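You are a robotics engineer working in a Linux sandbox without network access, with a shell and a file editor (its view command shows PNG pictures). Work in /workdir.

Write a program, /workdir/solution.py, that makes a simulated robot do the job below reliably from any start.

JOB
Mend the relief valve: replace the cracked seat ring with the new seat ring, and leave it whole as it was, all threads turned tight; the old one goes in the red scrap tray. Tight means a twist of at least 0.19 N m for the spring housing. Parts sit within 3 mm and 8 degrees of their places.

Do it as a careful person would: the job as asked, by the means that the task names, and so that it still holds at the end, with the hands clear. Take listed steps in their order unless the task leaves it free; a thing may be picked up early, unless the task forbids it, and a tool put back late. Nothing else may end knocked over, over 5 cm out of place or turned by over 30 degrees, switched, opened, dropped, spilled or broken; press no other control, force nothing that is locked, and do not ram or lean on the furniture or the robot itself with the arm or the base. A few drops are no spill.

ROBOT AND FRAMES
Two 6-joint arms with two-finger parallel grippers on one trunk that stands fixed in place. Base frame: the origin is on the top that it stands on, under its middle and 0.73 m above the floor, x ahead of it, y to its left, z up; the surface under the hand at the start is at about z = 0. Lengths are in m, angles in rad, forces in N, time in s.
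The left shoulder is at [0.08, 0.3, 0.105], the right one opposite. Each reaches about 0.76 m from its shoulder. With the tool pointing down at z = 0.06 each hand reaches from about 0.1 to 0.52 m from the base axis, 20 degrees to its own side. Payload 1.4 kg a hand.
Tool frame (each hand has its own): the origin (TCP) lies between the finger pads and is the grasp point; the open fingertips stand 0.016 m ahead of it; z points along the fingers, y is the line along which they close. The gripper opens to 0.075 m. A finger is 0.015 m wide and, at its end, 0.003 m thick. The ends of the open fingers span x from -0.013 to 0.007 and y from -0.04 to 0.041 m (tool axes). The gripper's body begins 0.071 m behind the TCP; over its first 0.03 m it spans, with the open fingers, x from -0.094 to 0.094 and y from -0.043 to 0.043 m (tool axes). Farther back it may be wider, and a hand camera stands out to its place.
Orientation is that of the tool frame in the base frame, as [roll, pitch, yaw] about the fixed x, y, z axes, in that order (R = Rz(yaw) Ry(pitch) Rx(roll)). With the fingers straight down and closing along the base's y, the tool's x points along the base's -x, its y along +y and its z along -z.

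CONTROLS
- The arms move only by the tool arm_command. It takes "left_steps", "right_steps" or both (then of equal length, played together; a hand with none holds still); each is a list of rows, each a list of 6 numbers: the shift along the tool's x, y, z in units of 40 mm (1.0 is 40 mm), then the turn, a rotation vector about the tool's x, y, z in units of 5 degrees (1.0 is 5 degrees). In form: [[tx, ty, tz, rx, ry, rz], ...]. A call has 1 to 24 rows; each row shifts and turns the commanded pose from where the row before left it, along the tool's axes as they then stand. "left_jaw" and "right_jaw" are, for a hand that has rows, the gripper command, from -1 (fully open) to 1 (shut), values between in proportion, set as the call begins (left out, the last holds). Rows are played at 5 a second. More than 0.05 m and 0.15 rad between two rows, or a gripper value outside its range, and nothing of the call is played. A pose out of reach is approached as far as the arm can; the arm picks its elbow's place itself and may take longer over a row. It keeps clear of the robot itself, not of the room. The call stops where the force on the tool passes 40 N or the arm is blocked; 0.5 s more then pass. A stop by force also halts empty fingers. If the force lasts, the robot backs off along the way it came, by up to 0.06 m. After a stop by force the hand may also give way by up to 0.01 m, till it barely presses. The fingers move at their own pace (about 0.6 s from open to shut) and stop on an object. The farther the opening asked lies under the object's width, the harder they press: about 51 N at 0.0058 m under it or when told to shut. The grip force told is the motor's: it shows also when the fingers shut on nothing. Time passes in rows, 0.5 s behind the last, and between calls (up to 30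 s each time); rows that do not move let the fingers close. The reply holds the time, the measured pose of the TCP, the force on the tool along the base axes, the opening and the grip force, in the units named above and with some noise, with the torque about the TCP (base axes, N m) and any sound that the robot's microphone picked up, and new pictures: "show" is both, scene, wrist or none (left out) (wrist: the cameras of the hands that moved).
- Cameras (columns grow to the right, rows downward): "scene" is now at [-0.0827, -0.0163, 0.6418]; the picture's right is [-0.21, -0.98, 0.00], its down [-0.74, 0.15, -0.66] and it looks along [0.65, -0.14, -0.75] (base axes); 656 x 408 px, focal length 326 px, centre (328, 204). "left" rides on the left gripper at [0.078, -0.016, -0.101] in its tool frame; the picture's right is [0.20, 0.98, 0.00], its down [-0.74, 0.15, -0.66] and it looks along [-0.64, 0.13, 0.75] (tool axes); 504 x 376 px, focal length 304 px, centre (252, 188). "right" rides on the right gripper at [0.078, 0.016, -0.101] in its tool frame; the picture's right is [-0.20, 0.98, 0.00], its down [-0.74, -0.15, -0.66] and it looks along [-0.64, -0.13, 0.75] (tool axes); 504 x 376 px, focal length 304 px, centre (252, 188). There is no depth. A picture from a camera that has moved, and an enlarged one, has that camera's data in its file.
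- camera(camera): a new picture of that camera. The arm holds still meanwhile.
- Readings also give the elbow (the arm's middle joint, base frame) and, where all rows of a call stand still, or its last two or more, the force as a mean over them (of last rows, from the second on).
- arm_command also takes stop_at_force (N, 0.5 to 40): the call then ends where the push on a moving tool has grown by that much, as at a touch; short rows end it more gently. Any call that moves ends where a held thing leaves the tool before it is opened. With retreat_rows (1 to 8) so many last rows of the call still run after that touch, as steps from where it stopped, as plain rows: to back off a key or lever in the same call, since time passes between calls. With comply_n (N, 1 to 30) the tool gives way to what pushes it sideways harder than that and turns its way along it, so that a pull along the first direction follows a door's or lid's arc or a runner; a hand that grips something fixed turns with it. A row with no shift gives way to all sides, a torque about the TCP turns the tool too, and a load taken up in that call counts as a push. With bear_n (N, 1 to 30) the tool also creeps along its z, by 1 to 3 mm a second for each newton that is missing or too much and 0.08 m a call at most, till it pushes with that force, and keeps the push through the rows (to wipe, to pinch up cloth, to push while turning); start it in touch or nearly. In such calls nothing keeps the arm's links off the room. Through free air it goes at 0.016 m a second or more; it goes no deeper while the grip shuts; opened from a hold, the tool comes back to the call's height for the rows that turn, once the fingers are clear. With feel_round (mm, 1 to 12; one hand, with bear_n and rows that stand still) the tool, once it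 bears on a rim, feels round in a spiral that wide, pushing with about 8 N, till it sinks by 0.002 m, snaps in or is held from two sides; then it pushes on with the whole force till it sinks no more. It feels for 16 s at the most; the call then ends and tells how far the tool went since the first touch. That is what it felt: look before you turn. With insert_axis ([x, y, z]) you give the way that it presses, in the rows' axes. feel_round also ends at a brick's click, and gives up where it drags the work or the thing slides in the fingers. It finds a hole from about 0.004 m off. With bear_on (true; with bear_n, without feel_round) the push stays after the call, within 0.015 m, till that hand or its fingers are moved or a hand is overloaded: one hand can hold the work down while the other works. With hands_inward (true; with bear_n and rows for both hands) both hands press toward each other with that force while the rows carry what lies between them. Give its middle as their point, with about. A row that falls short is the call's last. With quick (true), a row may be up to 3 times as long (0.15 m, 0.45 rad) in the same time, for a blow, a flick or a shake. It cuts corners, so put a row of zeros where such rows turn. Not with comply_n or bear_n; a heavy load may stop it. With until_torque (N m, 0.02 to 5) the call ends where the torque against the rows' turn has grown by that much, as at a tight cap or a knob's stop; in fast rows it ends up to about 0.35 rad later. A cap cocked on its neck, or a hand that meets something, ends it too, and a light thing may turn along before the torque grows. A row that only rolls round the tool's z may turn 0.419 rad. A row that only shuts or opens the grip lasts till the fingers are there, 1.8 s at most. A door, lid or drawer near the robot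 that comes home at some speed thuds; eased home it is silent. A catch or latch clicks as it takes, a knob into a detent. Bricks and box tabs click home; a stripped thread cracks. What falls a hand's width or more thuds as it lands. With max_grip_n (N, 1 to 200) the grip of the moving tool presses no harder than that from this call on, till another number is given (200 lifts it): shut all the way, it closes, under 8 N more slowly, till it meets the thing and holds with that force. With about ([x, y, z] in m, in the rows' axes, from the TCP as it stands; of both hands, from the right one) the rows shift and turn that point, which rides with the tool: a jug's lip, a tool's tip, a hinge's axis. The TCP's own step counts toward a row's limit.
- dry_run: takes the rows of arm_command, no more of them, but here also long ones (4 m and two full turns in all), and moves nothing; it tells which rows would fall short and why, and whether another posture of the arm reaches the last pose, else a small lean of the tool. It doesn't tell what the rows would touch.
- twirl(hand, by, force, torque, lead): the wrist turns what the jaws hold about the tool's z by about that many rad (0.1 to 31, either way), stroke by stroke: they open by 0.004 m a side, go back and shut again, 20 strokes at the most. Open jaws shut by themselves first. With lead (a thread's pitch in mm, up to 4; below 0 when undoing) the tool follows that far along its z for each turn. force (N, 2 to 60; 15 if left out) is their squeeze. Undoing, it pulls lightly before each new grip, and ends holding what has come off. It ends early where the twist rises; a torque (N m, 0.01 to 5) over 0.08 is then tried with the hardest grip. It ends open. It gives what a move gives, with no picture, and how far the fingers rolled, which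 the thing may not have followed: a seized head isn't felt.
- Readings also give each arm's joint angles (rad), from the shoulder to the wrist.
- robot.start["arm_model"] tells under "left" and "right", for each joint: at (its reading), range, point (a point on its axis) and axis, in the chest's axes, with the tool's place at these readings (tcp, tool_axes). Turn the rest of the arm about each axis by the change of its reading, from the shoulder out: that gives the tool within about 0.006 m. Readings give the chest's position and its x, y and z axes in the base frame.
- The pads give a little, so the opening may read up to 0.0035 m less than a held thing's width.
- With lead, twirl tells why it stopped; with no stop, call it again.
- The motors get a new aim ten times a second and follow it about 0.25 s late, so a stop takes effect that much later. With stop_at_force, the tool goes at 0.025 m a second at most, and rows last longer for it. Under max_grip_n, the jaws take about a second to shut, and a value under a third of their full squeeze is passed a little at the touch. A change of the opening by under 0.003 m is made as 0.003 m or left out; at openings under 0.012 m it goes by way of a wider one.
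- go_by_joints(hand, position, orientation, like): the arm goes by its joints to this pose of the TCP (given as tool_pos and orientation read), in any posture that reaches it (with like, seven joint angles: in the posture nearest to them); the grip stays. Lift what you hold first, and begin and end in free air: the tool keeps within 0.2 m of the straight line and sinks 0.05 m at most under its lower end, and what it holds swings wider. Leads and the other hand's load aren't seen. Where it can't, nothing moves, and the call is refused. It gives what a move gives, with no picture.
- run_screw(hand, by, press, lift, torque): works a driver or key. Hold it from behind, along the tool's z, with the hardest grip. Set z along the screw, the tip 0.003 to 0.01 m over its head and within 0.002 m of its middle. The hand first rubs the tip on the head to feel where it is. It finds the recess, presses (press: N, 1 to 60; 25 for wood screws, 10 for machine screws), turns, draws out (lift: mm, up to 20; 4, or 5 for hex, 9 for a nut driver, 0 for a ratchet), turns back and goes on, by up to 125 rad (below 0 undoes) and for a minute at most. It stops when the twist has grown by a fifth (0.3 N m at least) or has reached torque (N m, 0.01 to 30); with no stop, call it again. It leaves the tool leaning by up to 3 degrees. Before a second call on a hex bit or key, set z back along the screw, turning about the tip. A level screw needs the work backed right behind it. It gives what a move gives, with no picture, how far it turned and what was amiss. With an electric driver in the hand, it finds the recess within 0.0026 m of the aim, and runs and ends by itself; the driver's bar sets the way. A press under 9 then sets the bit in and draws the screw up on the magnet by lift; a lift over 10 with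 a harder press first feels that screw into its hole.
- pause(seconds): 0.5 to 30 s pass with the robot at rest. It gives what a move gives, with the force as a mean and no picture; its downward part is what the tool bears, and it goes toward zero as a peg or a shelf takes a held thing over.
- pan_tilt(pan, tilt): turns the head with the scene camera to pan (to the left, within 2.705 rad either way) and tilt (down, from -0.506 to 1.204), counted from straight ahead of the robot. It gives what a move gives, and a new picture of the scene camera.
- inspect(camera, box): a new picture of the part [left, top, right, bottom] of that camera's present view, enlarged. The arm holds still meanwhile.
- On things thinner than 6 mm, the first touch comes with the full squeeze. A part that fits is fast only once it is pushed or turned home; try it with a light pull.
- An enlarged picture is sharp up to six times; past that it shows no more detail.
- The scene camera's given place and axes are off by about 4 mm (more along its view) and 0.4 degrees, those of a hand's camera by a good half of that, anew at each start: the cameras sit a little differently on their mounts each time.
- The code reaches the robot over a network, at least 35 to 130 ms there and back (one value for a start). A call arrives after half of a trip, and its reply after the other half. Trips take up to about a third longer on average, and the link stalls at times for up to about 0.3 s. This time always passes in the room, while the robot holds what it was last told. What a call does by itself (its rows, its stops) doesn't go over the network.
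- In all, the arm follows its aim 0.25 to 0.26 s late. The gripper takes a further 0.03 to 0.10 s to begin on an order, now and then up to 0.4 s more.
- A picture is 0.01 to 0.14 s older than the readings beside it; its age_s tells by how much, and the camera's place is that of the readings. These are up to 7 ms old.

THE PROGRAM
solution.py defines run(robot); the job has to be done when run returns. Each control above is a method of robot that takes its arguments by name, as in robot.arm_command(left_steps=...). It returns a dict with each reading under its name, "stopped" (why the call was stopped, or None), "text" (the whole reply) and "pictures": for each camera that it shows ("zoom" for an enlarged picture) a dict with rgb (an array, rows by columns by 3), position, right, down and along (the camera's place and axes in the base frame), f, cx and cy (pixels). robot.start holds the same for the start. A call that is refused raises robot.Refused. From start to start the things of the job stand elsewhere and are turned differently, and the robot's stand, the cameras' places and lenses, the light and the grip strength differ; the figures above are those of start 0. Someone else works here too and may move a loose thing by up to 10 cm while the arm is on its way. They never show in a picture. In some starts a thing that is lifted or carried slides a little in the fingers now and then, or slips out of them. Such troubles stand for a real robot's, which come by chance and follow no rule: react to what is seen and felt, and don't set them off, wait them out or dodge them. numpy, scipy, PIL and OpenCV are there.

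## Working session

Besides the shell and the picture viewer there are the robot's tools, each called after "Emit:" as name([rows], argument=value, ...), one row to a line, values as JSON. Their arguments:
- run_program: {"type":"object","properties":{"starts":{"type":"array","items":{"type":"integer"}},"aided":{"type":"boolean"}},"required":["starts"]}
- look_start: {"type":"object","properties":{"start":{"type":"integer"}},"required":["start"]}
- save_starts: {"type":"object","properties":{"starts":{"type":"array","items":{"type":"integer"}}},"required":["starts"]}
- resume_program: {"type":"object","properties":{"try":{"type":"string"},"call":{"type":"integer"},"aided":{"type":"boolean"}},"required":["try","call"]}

Start 0 reads:
time: 0.0
left_tool_pos: [0.3969, 0.2947, 0.1149]
left_orientation: [-3.128, -0.014, -3.138]
left_ft_force: [0.6, 0.9, -0.2]
left_moment: [0.0, 0.02, 0.0]
left_opening: 0.0751
left_grip_force: 0.1
left_joint angles: [0.007, 0.438, 0.0, 1.33, 1.386, 1.557, 0.01]
left_elbow: [0.1918, 0.2991, 0.3441]
right_tool_pos: [0.3977, -0.2945, 0.1205]
right_orientation: [3.131, -0.026, 3.14]
right_ft_force: [0.5, -0.7, -0.5]
right_moment: [0.01, -0.03, 0.01]
right_opening: 0.0751
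right_grip_force: 0.0
right_joint angles: [0.009, 0.457, 0.0, 1.285, 1.426, 1.559, 0.01]
right_elbow: [0.1959, -0.2991, 0.342]
chest position: [0.0001, 0.0001, 0.105]
chest axes: [[1.0, 0.0, 0.0], [0.0, 1.0, 0.0], [0.0, 0.0, 1.0]]
head pan, tilt: [-0.208, 0.852]
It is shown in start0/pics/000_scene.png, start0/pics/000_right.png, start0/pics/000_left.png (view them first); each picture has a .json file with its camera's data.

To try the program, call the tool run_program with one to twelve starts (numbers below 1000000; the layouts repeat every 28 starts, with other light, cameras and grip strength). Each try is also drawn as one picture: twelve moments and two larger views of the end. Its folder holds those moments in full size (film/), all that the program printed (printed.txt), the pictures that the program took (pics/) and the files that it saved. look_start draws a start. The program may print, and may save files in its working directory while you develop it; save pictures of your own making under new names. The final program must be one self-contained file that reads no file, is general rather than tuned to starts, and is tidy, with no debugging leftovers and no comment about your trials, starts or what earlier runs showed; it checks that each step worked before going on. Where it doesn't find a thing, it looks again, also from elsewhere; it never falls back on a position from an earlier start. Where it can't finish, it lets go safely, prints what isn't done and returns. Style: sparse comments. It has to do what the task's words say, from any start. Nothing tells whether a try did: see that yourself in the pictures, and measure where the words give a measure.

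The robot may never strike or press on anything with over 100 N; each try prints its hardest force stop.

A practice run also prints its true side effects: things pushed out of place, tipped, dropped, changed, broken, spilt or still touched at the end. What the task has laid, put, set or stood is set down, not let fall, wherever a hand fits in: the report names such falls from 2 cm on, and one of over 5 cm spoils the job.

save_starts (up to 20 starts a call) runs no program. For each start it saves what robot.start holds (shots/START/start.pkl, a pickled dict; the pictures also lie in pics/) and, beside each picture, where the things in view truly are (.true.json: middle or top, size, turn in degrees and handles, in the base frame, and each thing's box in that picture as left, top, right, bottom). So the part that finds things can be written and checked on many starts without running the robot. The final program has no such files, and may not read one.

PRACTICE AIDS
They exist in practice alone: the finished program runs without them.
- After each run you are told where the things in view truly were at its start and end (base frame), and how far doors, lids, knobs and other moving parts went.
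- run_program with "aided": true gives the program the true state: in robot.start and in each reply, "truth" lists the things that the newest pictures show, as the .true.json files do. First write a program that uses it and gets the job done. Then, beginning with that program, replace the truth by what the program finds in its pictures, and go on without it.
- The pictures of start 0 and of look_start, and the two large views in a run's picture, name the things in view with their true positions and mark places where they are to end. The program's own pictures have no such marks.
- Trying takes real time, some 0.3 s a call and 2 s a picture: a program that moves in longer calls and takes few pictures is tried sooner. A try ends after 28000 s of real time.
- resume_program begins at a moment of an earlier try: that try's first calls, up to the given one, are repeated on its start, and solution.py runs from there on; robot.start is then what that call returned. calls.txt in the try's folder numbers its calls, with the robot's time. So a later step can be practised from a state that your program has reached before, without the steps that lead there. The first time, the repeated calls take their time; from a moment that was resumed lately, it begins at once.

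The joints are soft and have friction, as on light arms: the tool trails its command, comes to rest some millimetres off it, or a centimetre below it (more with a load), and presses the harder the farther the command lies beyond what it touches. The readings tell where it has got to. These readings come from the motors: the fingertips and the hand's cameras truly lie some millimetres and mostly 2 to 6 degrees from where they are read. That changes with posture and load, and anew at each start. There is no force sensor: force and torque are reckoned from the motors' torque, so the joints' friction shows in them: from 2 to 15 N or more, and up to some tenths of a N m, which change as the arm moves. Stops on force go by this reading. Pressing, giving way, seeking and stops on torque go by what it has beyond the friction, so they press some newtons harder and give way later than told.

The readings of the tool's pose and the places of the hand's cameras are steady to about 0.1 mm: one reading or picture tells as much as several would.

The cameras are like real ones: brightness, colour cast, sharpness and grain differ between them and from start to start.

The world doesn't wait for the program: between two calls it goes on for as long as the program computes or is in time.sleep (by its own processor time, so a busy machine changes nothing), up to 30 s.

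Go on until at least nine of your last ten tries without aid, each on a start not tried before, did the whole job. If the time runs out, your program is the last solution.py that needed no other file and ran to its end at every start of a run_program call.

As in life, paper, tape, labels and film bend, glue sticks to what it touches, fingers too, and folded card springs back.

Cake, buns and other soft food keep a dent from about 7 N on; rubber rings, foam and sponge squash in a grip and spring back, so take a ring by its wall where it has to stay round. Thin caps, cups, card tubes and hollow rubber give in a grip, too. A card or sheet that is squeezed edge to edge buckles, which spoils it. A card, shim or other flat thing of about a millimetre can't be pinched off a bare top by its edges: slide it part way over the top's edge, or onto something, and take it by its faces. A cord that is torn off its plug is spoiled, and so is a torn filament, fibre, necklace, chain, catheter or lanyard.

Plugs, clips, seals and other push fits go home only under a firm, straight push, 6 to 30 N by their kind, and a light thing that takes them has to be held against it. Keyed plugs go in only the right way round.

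```bash
cd /workdir; ls -laR . | head -50; cat start0/pics/*.json; nproc; free -g; python3 -V
```

```text
.:
total 16
drwxr-xr-x  4 agent agent 4096 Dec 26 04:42 .
drwxr-xr-x 22 root  root  4096 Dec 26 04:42 ..
drwxr-xr-x  2 agent agent 4096 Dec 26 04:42 pics
drwxr-xr-x  3 agent agent 4096 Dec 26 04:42 start0

./pics:
total 8
drwxr-xr-x 2 agent agent 4096 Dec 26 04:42 .
drwxr-xr-x 4 agent agent 4096 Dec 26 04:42 ..

./start0:
total 12
drwxr-xr-x 3 agent agent 4096 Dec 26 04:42 .
drwxr-xr-x 4 agent agent 4096 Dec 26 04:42 ..
drwxr-xr-x 2 agent agent 4096 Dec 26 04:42 pics

./start0/pics:
total 840
drwxr-xr-x 2 agent agent   4096 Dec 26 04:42 .
drwxr-xr-x 3 agent agent   4096 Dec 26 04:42 ..
-rw-r--r-- 1 agent agent    199 Jan  1  1970 000_left.json
-rw-r--r-- 1 agent agent 273842 Jan  1  1970 000_left.png
-rw-r--r-- 1 agent agent    199 Jan  1  1970 000_right.json
-rw-r--r-- 1 agent agent 227897 Jan  1  1970 000_right.png
-rw-r--r-- 1 agent agent    198 Jan  1  1970 000_scene.json
-rw-r--r-- 1 agent agent 333608 Jan  1  1970 000_scene.png
{"position": [0.3204, 0.2799, 0.2167], "right": [-0.2045, 0.9788, -0.0095], "down": [0.7471, 0.1623, 0.6446], "along": [0.6325, 0.1248, -0.7645], "f": 303.5, "cx": 252.0, "cy": 188.0, "age_s": 0.038}{"position": [0.3217, -0.2791, 0.2229], "right": [0.2064, 0.9784, 0.0066], "down": [0.7541, -0.1633, 0.636], "along": [0.6234, -0.1263, -0.7716], "f": 303.5, "cx": 252.0, "cy": 188.0, "age_s": 0.045}{"position": [-0.0827, -0.0163, 0.6418], "right": [-0.2057, -0.9786, 0.0], "down": [-0.736, 0.1547, -0.6591], "along": [0.645, -0.1356, -0.752], "f": 325.9, "cx": 328.0, "cy": 204.0, "age_s": 0.045}2
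               total        used        free      shared  buff/cache   available
Mem:               3           0           3           0           0           3
Swap:              0           0           0
Python 3.13.15
```

View /workdir/start0/pics/000_scene.png

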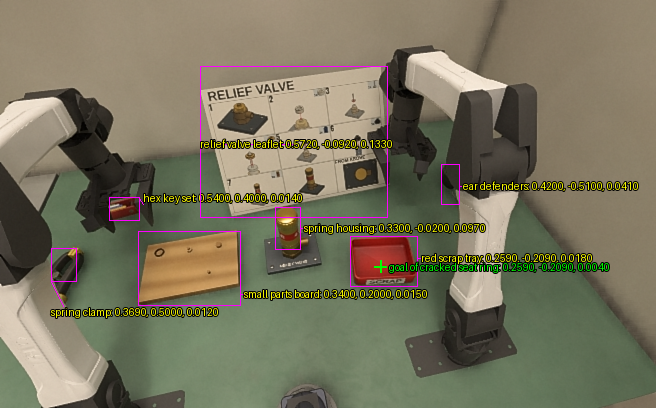

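View /workdir/start0/pics/000_right.png

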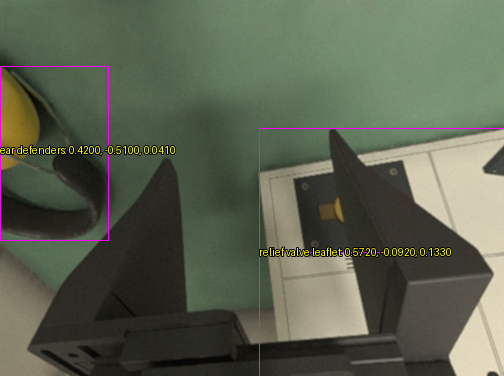

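View /workdir/start0/pics/000_left.png

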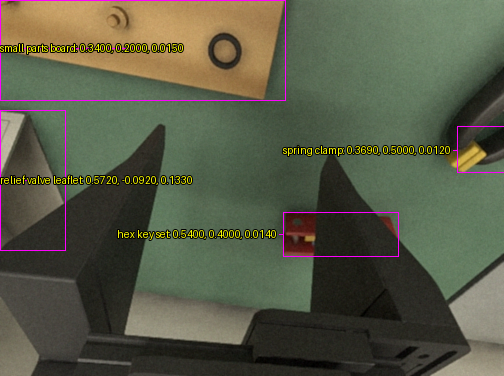

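Emit:
save_starts(starts=[0,1,2,3,4,5,6,7,8,9,10,11,12,13])

```text
shots/0: start.pkl, pics/000_scene.true.json, pics/000_right.true.json, pics/000_left.true.json
shots/1: start.pkl, pics/000_scene.true.json, pics/000_right.true.json, pics/000_left.true.json
shots/2: start.pkl, pics/000_scene.true.json, pics/000_right.true.json, pics/000_left.true.json
shots/3: start.pkl, pics/000_scene.true.json, pics/000_right.true.json, pics/000_left.true.json
shots/4: start.pkl, pics/000_scene.true.json, pics/000_right.true.json, pics/000_left.true.json
shots/5: start.pkl, pics/000_scene.true.json, pics/000_right.true.json, pics/000_left.true.json
shots/6: start.pkl, pics/000_scene.true.json, pics/000_right.true.json, pics/000_left.true.json
shots/7: start.pkl, pics/000_scene.true.json, pics/000_right.true.json, pics/000_left.true.json
shots/8: start.pkl, pics/000_scene.true.json, pics/000_right.true.json, pics/000_left.true.json
shots/9: start.pkl, pics/000_scene.true.json, pics/000_right.true.json, pics/000_left.true.json
shots/10: start.pkl, pics/000_scene.true.json, pics/000_right.true.json, pics/000_left.true.json
shots/11: start.pkl, pics/000_scene.true.json, pics/000_right.true.json, pics/000_left.true.json
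shots/12: start.pkl, pics/000_scene.true.json, pics/000_right.true.json, pics/000_left.true.json
shots/13: start.pkl, pics/000_scene.true.json, pics/000_right.true.json, pics/000_left.true.json
```

```bash
cd /workdir; cat > solution.py <<'EOF'
import numpy as np, pickle
from PIL import Image
def run(robot):
    s = robot.start
    print({k:v for k,v in s.items() if k not in ('pictures',)})
    print(dir(robot))
    for box in ([195,60,395,220],[205,85,300,150],[290,75,390,140],[205,125,300,190],[290,115,390,180],[215,160,310,220],[295,150,390,210],[255,195,335,280],[135,225,245,310],[345,230,425,295]):
        r = robot.inspect(camera='scene', box=box)
        print(r['text'])
        p = r['pictures']['zoom']
        print({k:(v if k!='rgb' else v.shape) for k,v in p.items()})
EOF
```

```text
(no output)
```

Emit:
run_program(starts=[0], aided=true)

```text
start 0: the program ran to its end; ended at 1 s after 10 calls; force stops 0; side effects: none; picture: runs/002_start0/film.png
truly, at the start (base frame, m): spring housing middle [0.33, -0.02, 0.097], turned -90.0 degrees; scrap top [0.259, -0.209, 0.004], turned -99.0 degrees; small parts board middle [0.34, 0.2, 0.015], turned -90.0 degrees; red scrap tray middle [0.259, -0.209, 0.018], turned -99.0 degrees; hex key set middle [0.54, 0.4, 0.014], turned -80.0 degrees; spring clamp middle [0.369, 0.5, 0.012], turned -20.0 degrees; ear defenders middle [0.42, -0.51, 0.041], turned -78.0 degrees; relief valve leaflet middle [0.572, -0.092, 0.133], turned -87.0 degrees
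truly, at the end (base frame, m): spring housing middle [0.33, -0.02, 0.097], turned -90.0 degrees; scrap top [0.259, -0.209, 0.004], turned -99.0 degrees; small parts board middle [0.34, 0.2, 0.015], turned -90.0 degrees; red scrap tray middle [0.259, -0.209, 0.018], turned -99.0 degrees; hex key set middle [0.54, 0.4, 0.014], turned -80.0 degrees; spring clamp middle [0.369, 0.5, 0.012], turned -20.0 degrees; ear defenders middle [0.42, -0.51, 0.041], turned -78.0 degrees; relief valve leaflet middle [0.572, -0.092, 0.133], turned -87.0 degrees
'cy': 747.0, 'age_s': 0.022, 'rgb': (408, 656, 3)}
6.28 times; it has an f, cx and cy of its own
{'position': array([-0.0827, -0.0163,  0.6418]), 'right': array([-0.2057, -0.9786,  0.    ]), 'down': array([-0.736 ,  0.1547, -0.6591]), 'along': array([ 0.645 , -0.1356, -0.752 ]), 'f': 2045.7, 'cx': 252.7, 'cy': 809.7, 'age_s': 0.049, 'rgb': (408, 656, 3)}
6.28 times; it has an f, cx and cy of its own
{'position': array([-0.0827, -0.0163,  0.6418]), 'right': array([-0.2057, -0.9786,  0.    ]), 'down': array([-0.736 ,  0.1547, -0.6591]), 'along': array([ 0.645 , -0.1356, -0.752 ]), 'f': 2045.7, 'cx': 801.9, 'cy': 495.9, 'age_s': 0.032, 'rgb': (408, 656, 3)}
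6.28 times; it has an f, cx and cy of its own
{'position': array([-0.0827, -0.0163,  0.6418]), 'right': array([-0.2057, -0.9786,  0.    ]), 'down': array([-0.736 ,  0.1547, -0.6591]), 'along': array([ 0.645 , -0.1356, -0.752 ]), 'f': 2045.7, 'cx': 252.7, 'cy': 558.6, 'age_s': 0.049, 'rgb': (408, 656, 3)}
6.80 times; it has an f, cx and cy of its own
{'position': array([-0.0827, -0.0163,  0.6418]), 'right': array([-0.2057, -0.9786,  0.    ]), 'down': array([-0.736 ,  0.1547, -0.6591]), 'along': array([ 0.645 , -0.1356, -0.752 ]), 'f': 2216.2, 'cx': 773.4, 'cy': 299.2, 'age_s': 0.032, 'rgb': (408, 656, 3)}
6.80 times; it has an f, cx and cy of its own
{'position': array([-0.0827, -0.0163,  0.6418]), 'right': array([-0.2057, -0.9786,  0.    ]), 'down': array([-0.736 ,  0.1547, -0.6591]), 'along': array([ 0.645 , -0.1356, -0.752 ]), 'f': 2216.2, 'cx': 229.4, 'cy': 367.2, 'age_s': 0.026, 'rgb': (408, 656, 3)}
4.80 times; it has an f, cx and cy of its own
{'position': array([-0.0827, -0.0163,  0.6418]), 'right': array([-0.2057, -0.9786,  0.    ]), 'down': array([-0.736 ,  0.1547, -0.6591]), 'along': array([ 0.645 , -0.1356, -0.752 ]), 'f': 1564.4, 'cx': 486.4, 'cy': 43.2, 'age_s': 0.042, 'rgb': (408, 656, 3)}
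4.80 times; it has an f, cx and cy of its own
{'position': array([-0.0827, -0.0163,  0.6418]), 'right': array([-0.2057, -0.9786,  0.    ]), 'down': array([-0.736 ,  0.1547, -0.6591]), 'along': array([ 0.645 , -0.1356, -0.752 ]), 'f': 1564.4, 'cx': 990.4, 'cy': -100.8, 'age_s': 0.036, 'rgb': (408, 656, 3)}
6.28 times; it has an f, cx and cy of its own
{'position': array([-0.0827, -0.0163,  0.6418]), 'right': array([-0.2057, -0.9786,  0.    ]), 'down': array([-0.736 ,  0.1547, -0.6591]), 'along': array([ 0.645 , -0.1356, -0.752 ]), 'f': 2045.7, 'cx': -29.8, 'cy': -163.2, 'age_s': 0.019, 'rgb': (408, 656, 3)}
```

```bash
cd /workdir; ls -R runs | head -50; head -c 6000 runs/002_start0/printed.txt; cat runs/002_start0/calls.txt; cat shots/0/pics/000_scene.true.json; python3 -c "
import numpy as np
from PIL import Image
import glob
fs=sorted(glob.glob('runs/002_start0/pics/*zoom*.png'));print(fs)
"
```

```text
runs:
002_start0

runs/002_start0:
calls.txt
film
film.png
pics
printed.txt
solution.py

runs/002_start0/film:
00_0s.png
01_0s.png
02_0s.png
03_0s.png
04_0s.png
05_0s.png
06_1s.png
07_1s.png
08_1s.png
09_1s.png
10_1s.png
11_1s.png

runs/002_start0/pics:
000_left.json
000_left.png
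000_right.json
000_right.png
000_scene.json
000_scene.png
001_zoom.json
001_zoom.png
002_zoom.json
002_zoom.png
003_zoom.json
003_zoom.png
004_zoom.json
004_zoom.png
005_zoom.json
005_zoom.png
006_zoom.json
006_zoom.png
007_zoom.json
007_zoom.png
008_zoom.json
008_zoom.png
009_zoom.json
009_zoom.png
{'stopped': None, 'text': 'time: 0.0\nleft_tool_pos: [0.3969, 0.2947, 0.1149]\nleft_orientation: [-3.128, -0.014, -3.138]\nleft_ft_force: [0.6, 0.9, -0.2]\nleft_moment: [0.0, 0.02, 0.0]\nleft_opening: 0.0751\nleft_grip_force: 0.1\nleft_joint angles: [0.007, 0.438, 0.0, 1.33, 1.386, 1.557, 0.01]\nleft_elbow: [0.1918, 0.2991, 0.3441]\nright_tool_pos: [0.3977, -0.2945, 0.1205]\nright_orientation: [3.131, -0.026, 3.14]\nright_ft_force: [0.5, -0.7, -0.5]\nright_moment: [0.01, -0.03, 0.01]\nright_opening: 0.0751\nright_grip_force: 0.0\nright_joint angles: [0.009, 0.457, 0.0, 1.285, 1.426, 1.559, 0.01]\nright_elbow: [0.1959, -0.2991, 0.342]\nchest position: [0.0001, 0.0001, 0.105]\nchest axes: [[1.0, 0.0, 0.0], [0.0, 1.0, 0.0], [0.0, 0.0, 1.0]]\nhead pan, tilt: [-0.208, 0.852]', 'time': 0.0, 'left_tool_pos': [0.3969, 0.2947, 0.1149], 'left_orientation': [-3.128, -0.014, -3.138], 'left_ft_force': [0.6, 0.9, -0.2], 'left_moment': [0.0, 0.02, 0.0], 'left_opening': 0.0751, 'left_grip_force': 0.1, 'left_joint angles': [0.007, 0.438, 0.0, 1.33, 1.386, 1.557, 0.01], 'left_elbow': [0.1918, 0.2991, 0.3441], 'right_tool_pos': [0.3977, -0.2945, 0.1205], 'right_orientation': [3.131, -0.026, 3.14], 'right_ft_force': [0.5, -0.7, -0.5], 'right_moment': [0.01, -0.03, 0.01], 'right_opening': 0.0751, 'right_grip_force': 0.0, 'right_joint angles': [0.009, 0.457, 0.0, 1.285, 1.426, 1.559, 0.01], 'right_elbow': [0.1959, -0.2991, 0.342], 'chest position': [0.0001, 0.0001, 0.105], 'chest axes': [[1.0, 0.0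, 0.0], [0.0, 1.0, 0.0], [0.0, 0.0, 1.0]], 'head pan, tilt': [-0.208, 0.852], 'truth': [{'name': 'spring housing', 'centre': [0.33, -0.02, 0.097], 'size': [0.045, 0.045, 0.093], 'yaw': -90.0, 'tilt': 0, 'foot_top_z': [0.05, 0.143]}, {'name': 'scrap', 'top': [0.259, -0.209, 0.004], 'size': [0.124, 0.094], 'yaw': -99.0}, {'name': 'small parts board', 'centre': [0.34, 0.2, 0.015], 'size': [0.2, 0.14, 0.03], 'yaw': -90.0, 'tilt': 0, 'foot_top_z': [0.0, 0.03]}, {'name': 'red scrap tray', 'centre': [0.259, -0.209, 0.018], 'size': [0.13, 0.1, 0.035], 'yaw': -99.0, 'tilt': 0, 'foot_top_z': [0.0, 0.035]}, {'name': 'hex key set', 'centre': [0.54, 0.4, 0.014], 'size': [0.105, 0.036, 0.028], 'yaw': -80.0, 'tilt': 0, 'foot_top_z': [0.0, 0.028]}, {'name': 'spring clamp', 'centre': [0.369, 0.5, 0.012], 'size': [0.152, 0.043, 0.023], 'yaw': -20.0, 'tilt': 1, 'foot_top_z': [-0.001, 0.026], 'handles': [[0.327, 0.492, 0.012]]}, {'name': 'ear defenders', 'centre': [0.42, -0.51, 0.041], 'size': [0.126, 0.191, 0.082], 'yaw': -78.0, 'tilt': 0, 'foot_top_z': [0.0, 0.082], 'handles': [[0.508, -0.491, 0.017]]}, {'name': 'relief valve leaflet', 'centre': [0.572, -0.092, 0.133], 'size': [0.42, 0.193, 0.265], 'yaw': -87.0, 'tilt': 0, 'foot_top_z': [0.0, 0.265]}], 'arm_model': {'left': {'at': [0.00768, 0.4386, 0.0, 1.33064, 1.38666, 1.55753, 0.01082], 'range': [[-2.58309, 3.01942], [-1.53589, 2.05949], [0.0, 0.0], [0.03491, 3.05433], [-1.53589, 1.53589], [0.03491, 3.10669], [-2.05949, 2.05949]], 'point': [[0.06, 0.3, -0.0409], [0.08, 0.2998, 0.0], [0.08, 0.2998, 0.0], [0.1921, 0.2989, 0.239], [0.4441, 0.297, 0.2496], [0.4826, 0.2967, 0.175], [0.4426, 0.2966, 0.1403]], 'axis': [[0.0, 0.0, -1.0], [0.0078, 1.0, 0.0], [0.0, 0.0, 0.0], [0.0078, 1.0, 0.0], [0.0078, 1.0, 0.0], [0.9999, -0.0078, -0.0143], [0.0144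, 0.0132, 0.9998]], 'slides': [False, False, False, False, False, False, False], 'tcp': [0.3967, 0.2947, 0.0099], 'tool_axes': [[-0.9999, -0.003, 0.0145], [-0.0032, 0.9999, -0.0132], [-0.0144, -0.0132, -0.9998]]}, 'right': {'at': [0.00855, 0.45675, 0.0, 1.28456, 1.42576, 1.55928, 0.01065], 'range': [[-2.58309, 3.01942], [-1.53589, 2.05949], [0.0, 0.0], [0.03491, 3.05433], [-1.53589, 1.53589], [0.03491, 3.10669], [-2.05949, 2.05949]], 'point': [[0.06, -0.3, -0.0409], [0.08, -0.2998, 0.0], [0.08, -0.2998, 0.0], [0.1964, -0.2988, 0.237], [0.448, -0.2967, 0.2545], [0.4856, -0.2964, 0.1795], [0.4452, -0.2963, 0.1453]], 'axis': [[0.0, 0.0, 1.0], [-0.0085, 1.0, 0.0], [0.0, 0.0, 0.0], [-0.0085, 1.0, 0.0], [-0.0085, 1.0, 0.0], [-0.9996, -0.0085, 0.0255], [-0.0256, 0.0113, -0.9996]], 'slides': [False, False, False, False, False, False, False], 'tcp': [0.3979, -0.2947, 0.0154], 'tool_axes': [[-0.9997, 0.0021, 0.0256], [0.0024, 0.9999, 0.0112], [-0.0256, 0.0113, -0.9996]]}}}
['Refused', '__class__', '__delattr__', '__dict__', '__dir__', '__doc__', '__eq__', '__firstlineno__', '__format__', '__ge__', '__getattr__', '__getattribute__', '__getstate__', '__gt__', '__hash__', '__init__', '__init_subclass__', '__le__', '__lt__', '__module__', '__ne__', '__new__', '__reduce__', '__reduce_ex__', '__repr__', '__setattr__', '__sizeof__', '__static_attributes__', '__str__', '__subclasshook__', '__weakref__', '_answer', '_n', 'start']
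2.55 times; it has an f, cx and cy of its own
{'position': array([-0.0827, -0.0163,  0.6418]), 'right': array([-0.2057, -0.9786,  0.    ]), 'down': array([-0.736 ,  0.1547, -0.6591]), 'along': array([ 0.645 , -0.1356, -0.752 ]), 'f': 831.1, 'cx': 412.1, 'cy': 367.2, 'age_s': 0.039, 'rgb': (408, 656, 3)}
6.28 times; it has an f, cx and cy of its own
{'position': array([-0.0827, -0.0163,  0.6418]), 'right': array([-0.2057, -0.9786,  0.    ]), 'down': array([-0.736 ,  0.1547, -0.6591]), 'along': array([ 0.645 , -0.1356, -0.752 ]), 'f': 2045.7, 'cx': 801.9, 'cy': 747.0, 'age_s': 0.022, 'rgb': (408, 656, 3)}
6.28 times; it has an f, cx and cy of its own
{'position': array([-0.0827, -0.0163,  0.6418]), 'right': array([-0.2057, -0.9786,  0.    ]), 'down': array([-0.736 ,  0.1547, -0.6591]), 'along': array([ 0.645 , -0.1356, -0.752 ]), 'f': 2045.7, 'cx': 252.7, 'cy': 809.7, 'age_s': 0.049, 'rgb': (408, 656, 3)}
6.28 times; it has an f, cx and cy of its own
{'position': array([-0.0827, -0.0163,  0.6418]), 'right': array([-0.2057, -0.9786,  0.    ]), 'down': array([-0.736 ,  0.1547, -0.6591]), 'along': array([ 0.645 , -0.1356, -0.752 ]), 'f': 2045.7, 'cx': 801.9, 'cy': 495.9, 'age_s': 0.032, 'rgb': (408, 656, 3)}
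6.28 times; it has an f, cx and cy o1 0.1 s inspect
2 0.1 s inspect
3 0.2 s inspect
4 0.2 s inspect
5 0.3 s inspect
6 0.3 s inspect
7 0.4 s inspect
8 0.4 s inspect
9 0.5 s inspect
10 0.5 s inspect
{"time_s": 0.0, "things": [{"name": "spring housing", "centre": [0.33, -0.02, 0.097], "size": [0.045, 0.045, 0.093], "yaw": -90.0, "tilt": 0, "foot_top_z": [0.05, 0.143], "box": [275, 207, 300, 249]}, {"name": "scrap", "top": [0.259, -0.209, 0.004], "size": [0.124, 0.094], "yaw": -99.0}, {"name": "small parts board", "centre": [0.34, 0.2, 0.015], "size": [0.2, 0.14, 0.03], "yaw": -90.0, "tilt": 0, "foot_top_z": [0.0, 0.03], "box": [138, 231, 240, 305]}, {"name": "red scrap tray", "centre": [0.259, -0.209, 0.018], "size": [0.13, 0.1, 0.035], "yaw": -99.0, "tilt": 0, "foot_top_z": [0.0, 0.035], "box": [350, 236, 417, 286]}, {"name": "hex key set", "centre": [0.54, 0.4, 0.014], "size": [0.105, 0.036, 0.028], "yaw": -80.0, "tilt": 0, "foot_top_z": [0.0, 0.028], "box": [109, 197, 139, 220]}, {"name": "spring clamp", "centre": [0.369, 0.5, 0.012], "size": [0.152, 0.043, 0.023], "yaw": -20.0, "tilt": 1, "foot_top_z": [-0.001, 0.026], "handles": [[0.327, 0.492, 0.012]], "box": [51, 248, 76, 281]}, {"name": "ear defenders", "centre": [0.42, -0.51, 0.041], "size": [0.126, 0.191, 0.082], "yaw": -78.0, "tilt": 0, "foot_top_z": [0.0, 0.082], "handles": [[0.508, -0.491, 0.017]], "box": [441, 164, 459, 204]}, {"name": "relief valve leaflet", "centre": [0.572, -0.092, 0.133], "size": [0.42, 0.193, 0.265], "yaw": -87.0, "tilt": 0, "foot_top_z": [0.0, 0.265], "box": [200, 66, 387, 217]}]}['runs/002_start0/pics/001_zoom.png', 'runs/002_start0/pics/002_zoom.png', 'runs/002_start0/pics/003_zoom.png', 'runs/002_start0/pics/004_zoom.png', 'runs/002_start0/pics/005_zoom.png', 'runs/002_start0/pics/006_zoom.png',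 'runs/002_start0/pics/007_zoom.png', 'runs/002_start0/pics/008_zoom.png', 'runs/002_start0/pics/009_zoom.png', 'runs/002_start0/pics/010_zoom.png']
```

```bash
cd /workdir; mkdir -p tmp; cat > mont.py <<'EOF'
import sys
from PIL import Image, ImageDraw
def mont(fs,out,cols=2,scale=1.0,label=True):
    ims=[Image.open(f).convert('RGB') for f in fs]
    ims=[i.resize((int(i.width*scale),int(i.height*scale)),Image.LANCZOS) for i in ims]
    w=max(i.width for i in ims);h=max(i.height for i in ims)
    rows=(len(ims)+cols-1)//cols
    M=Image.new('RGB',(w*cols,h*rows))
    for k,i in enumerate(ims):
        if label: ImageDraw.Draw(i).text((3,3),'/'.join(fs[k].split('/')[-3::2]),fill=(255,255,0))
        M.paste(i,((k%cols)*w,(k//cols)*h))
    M.save(out)
if __name__=='__main__':
    mont(sys.argv[4:],sys.argv[1],int(sys.argv[2]),float(sys.argv[3]))
EOF
python3 mont.py tmp/a.png 2 1 runs/002_start0/pics/00[2-7]_zoom.png;python3 mont.py tmp/b.png 2 1 runs/002_start0/pics/00[189]_zoom.png runs/002_start0/pics/010_zoom.png; python3 mont.py tmp/c.png 3 0.8 shots/{0..11}/pics/000_scene.png
```

```text
(no output)
```

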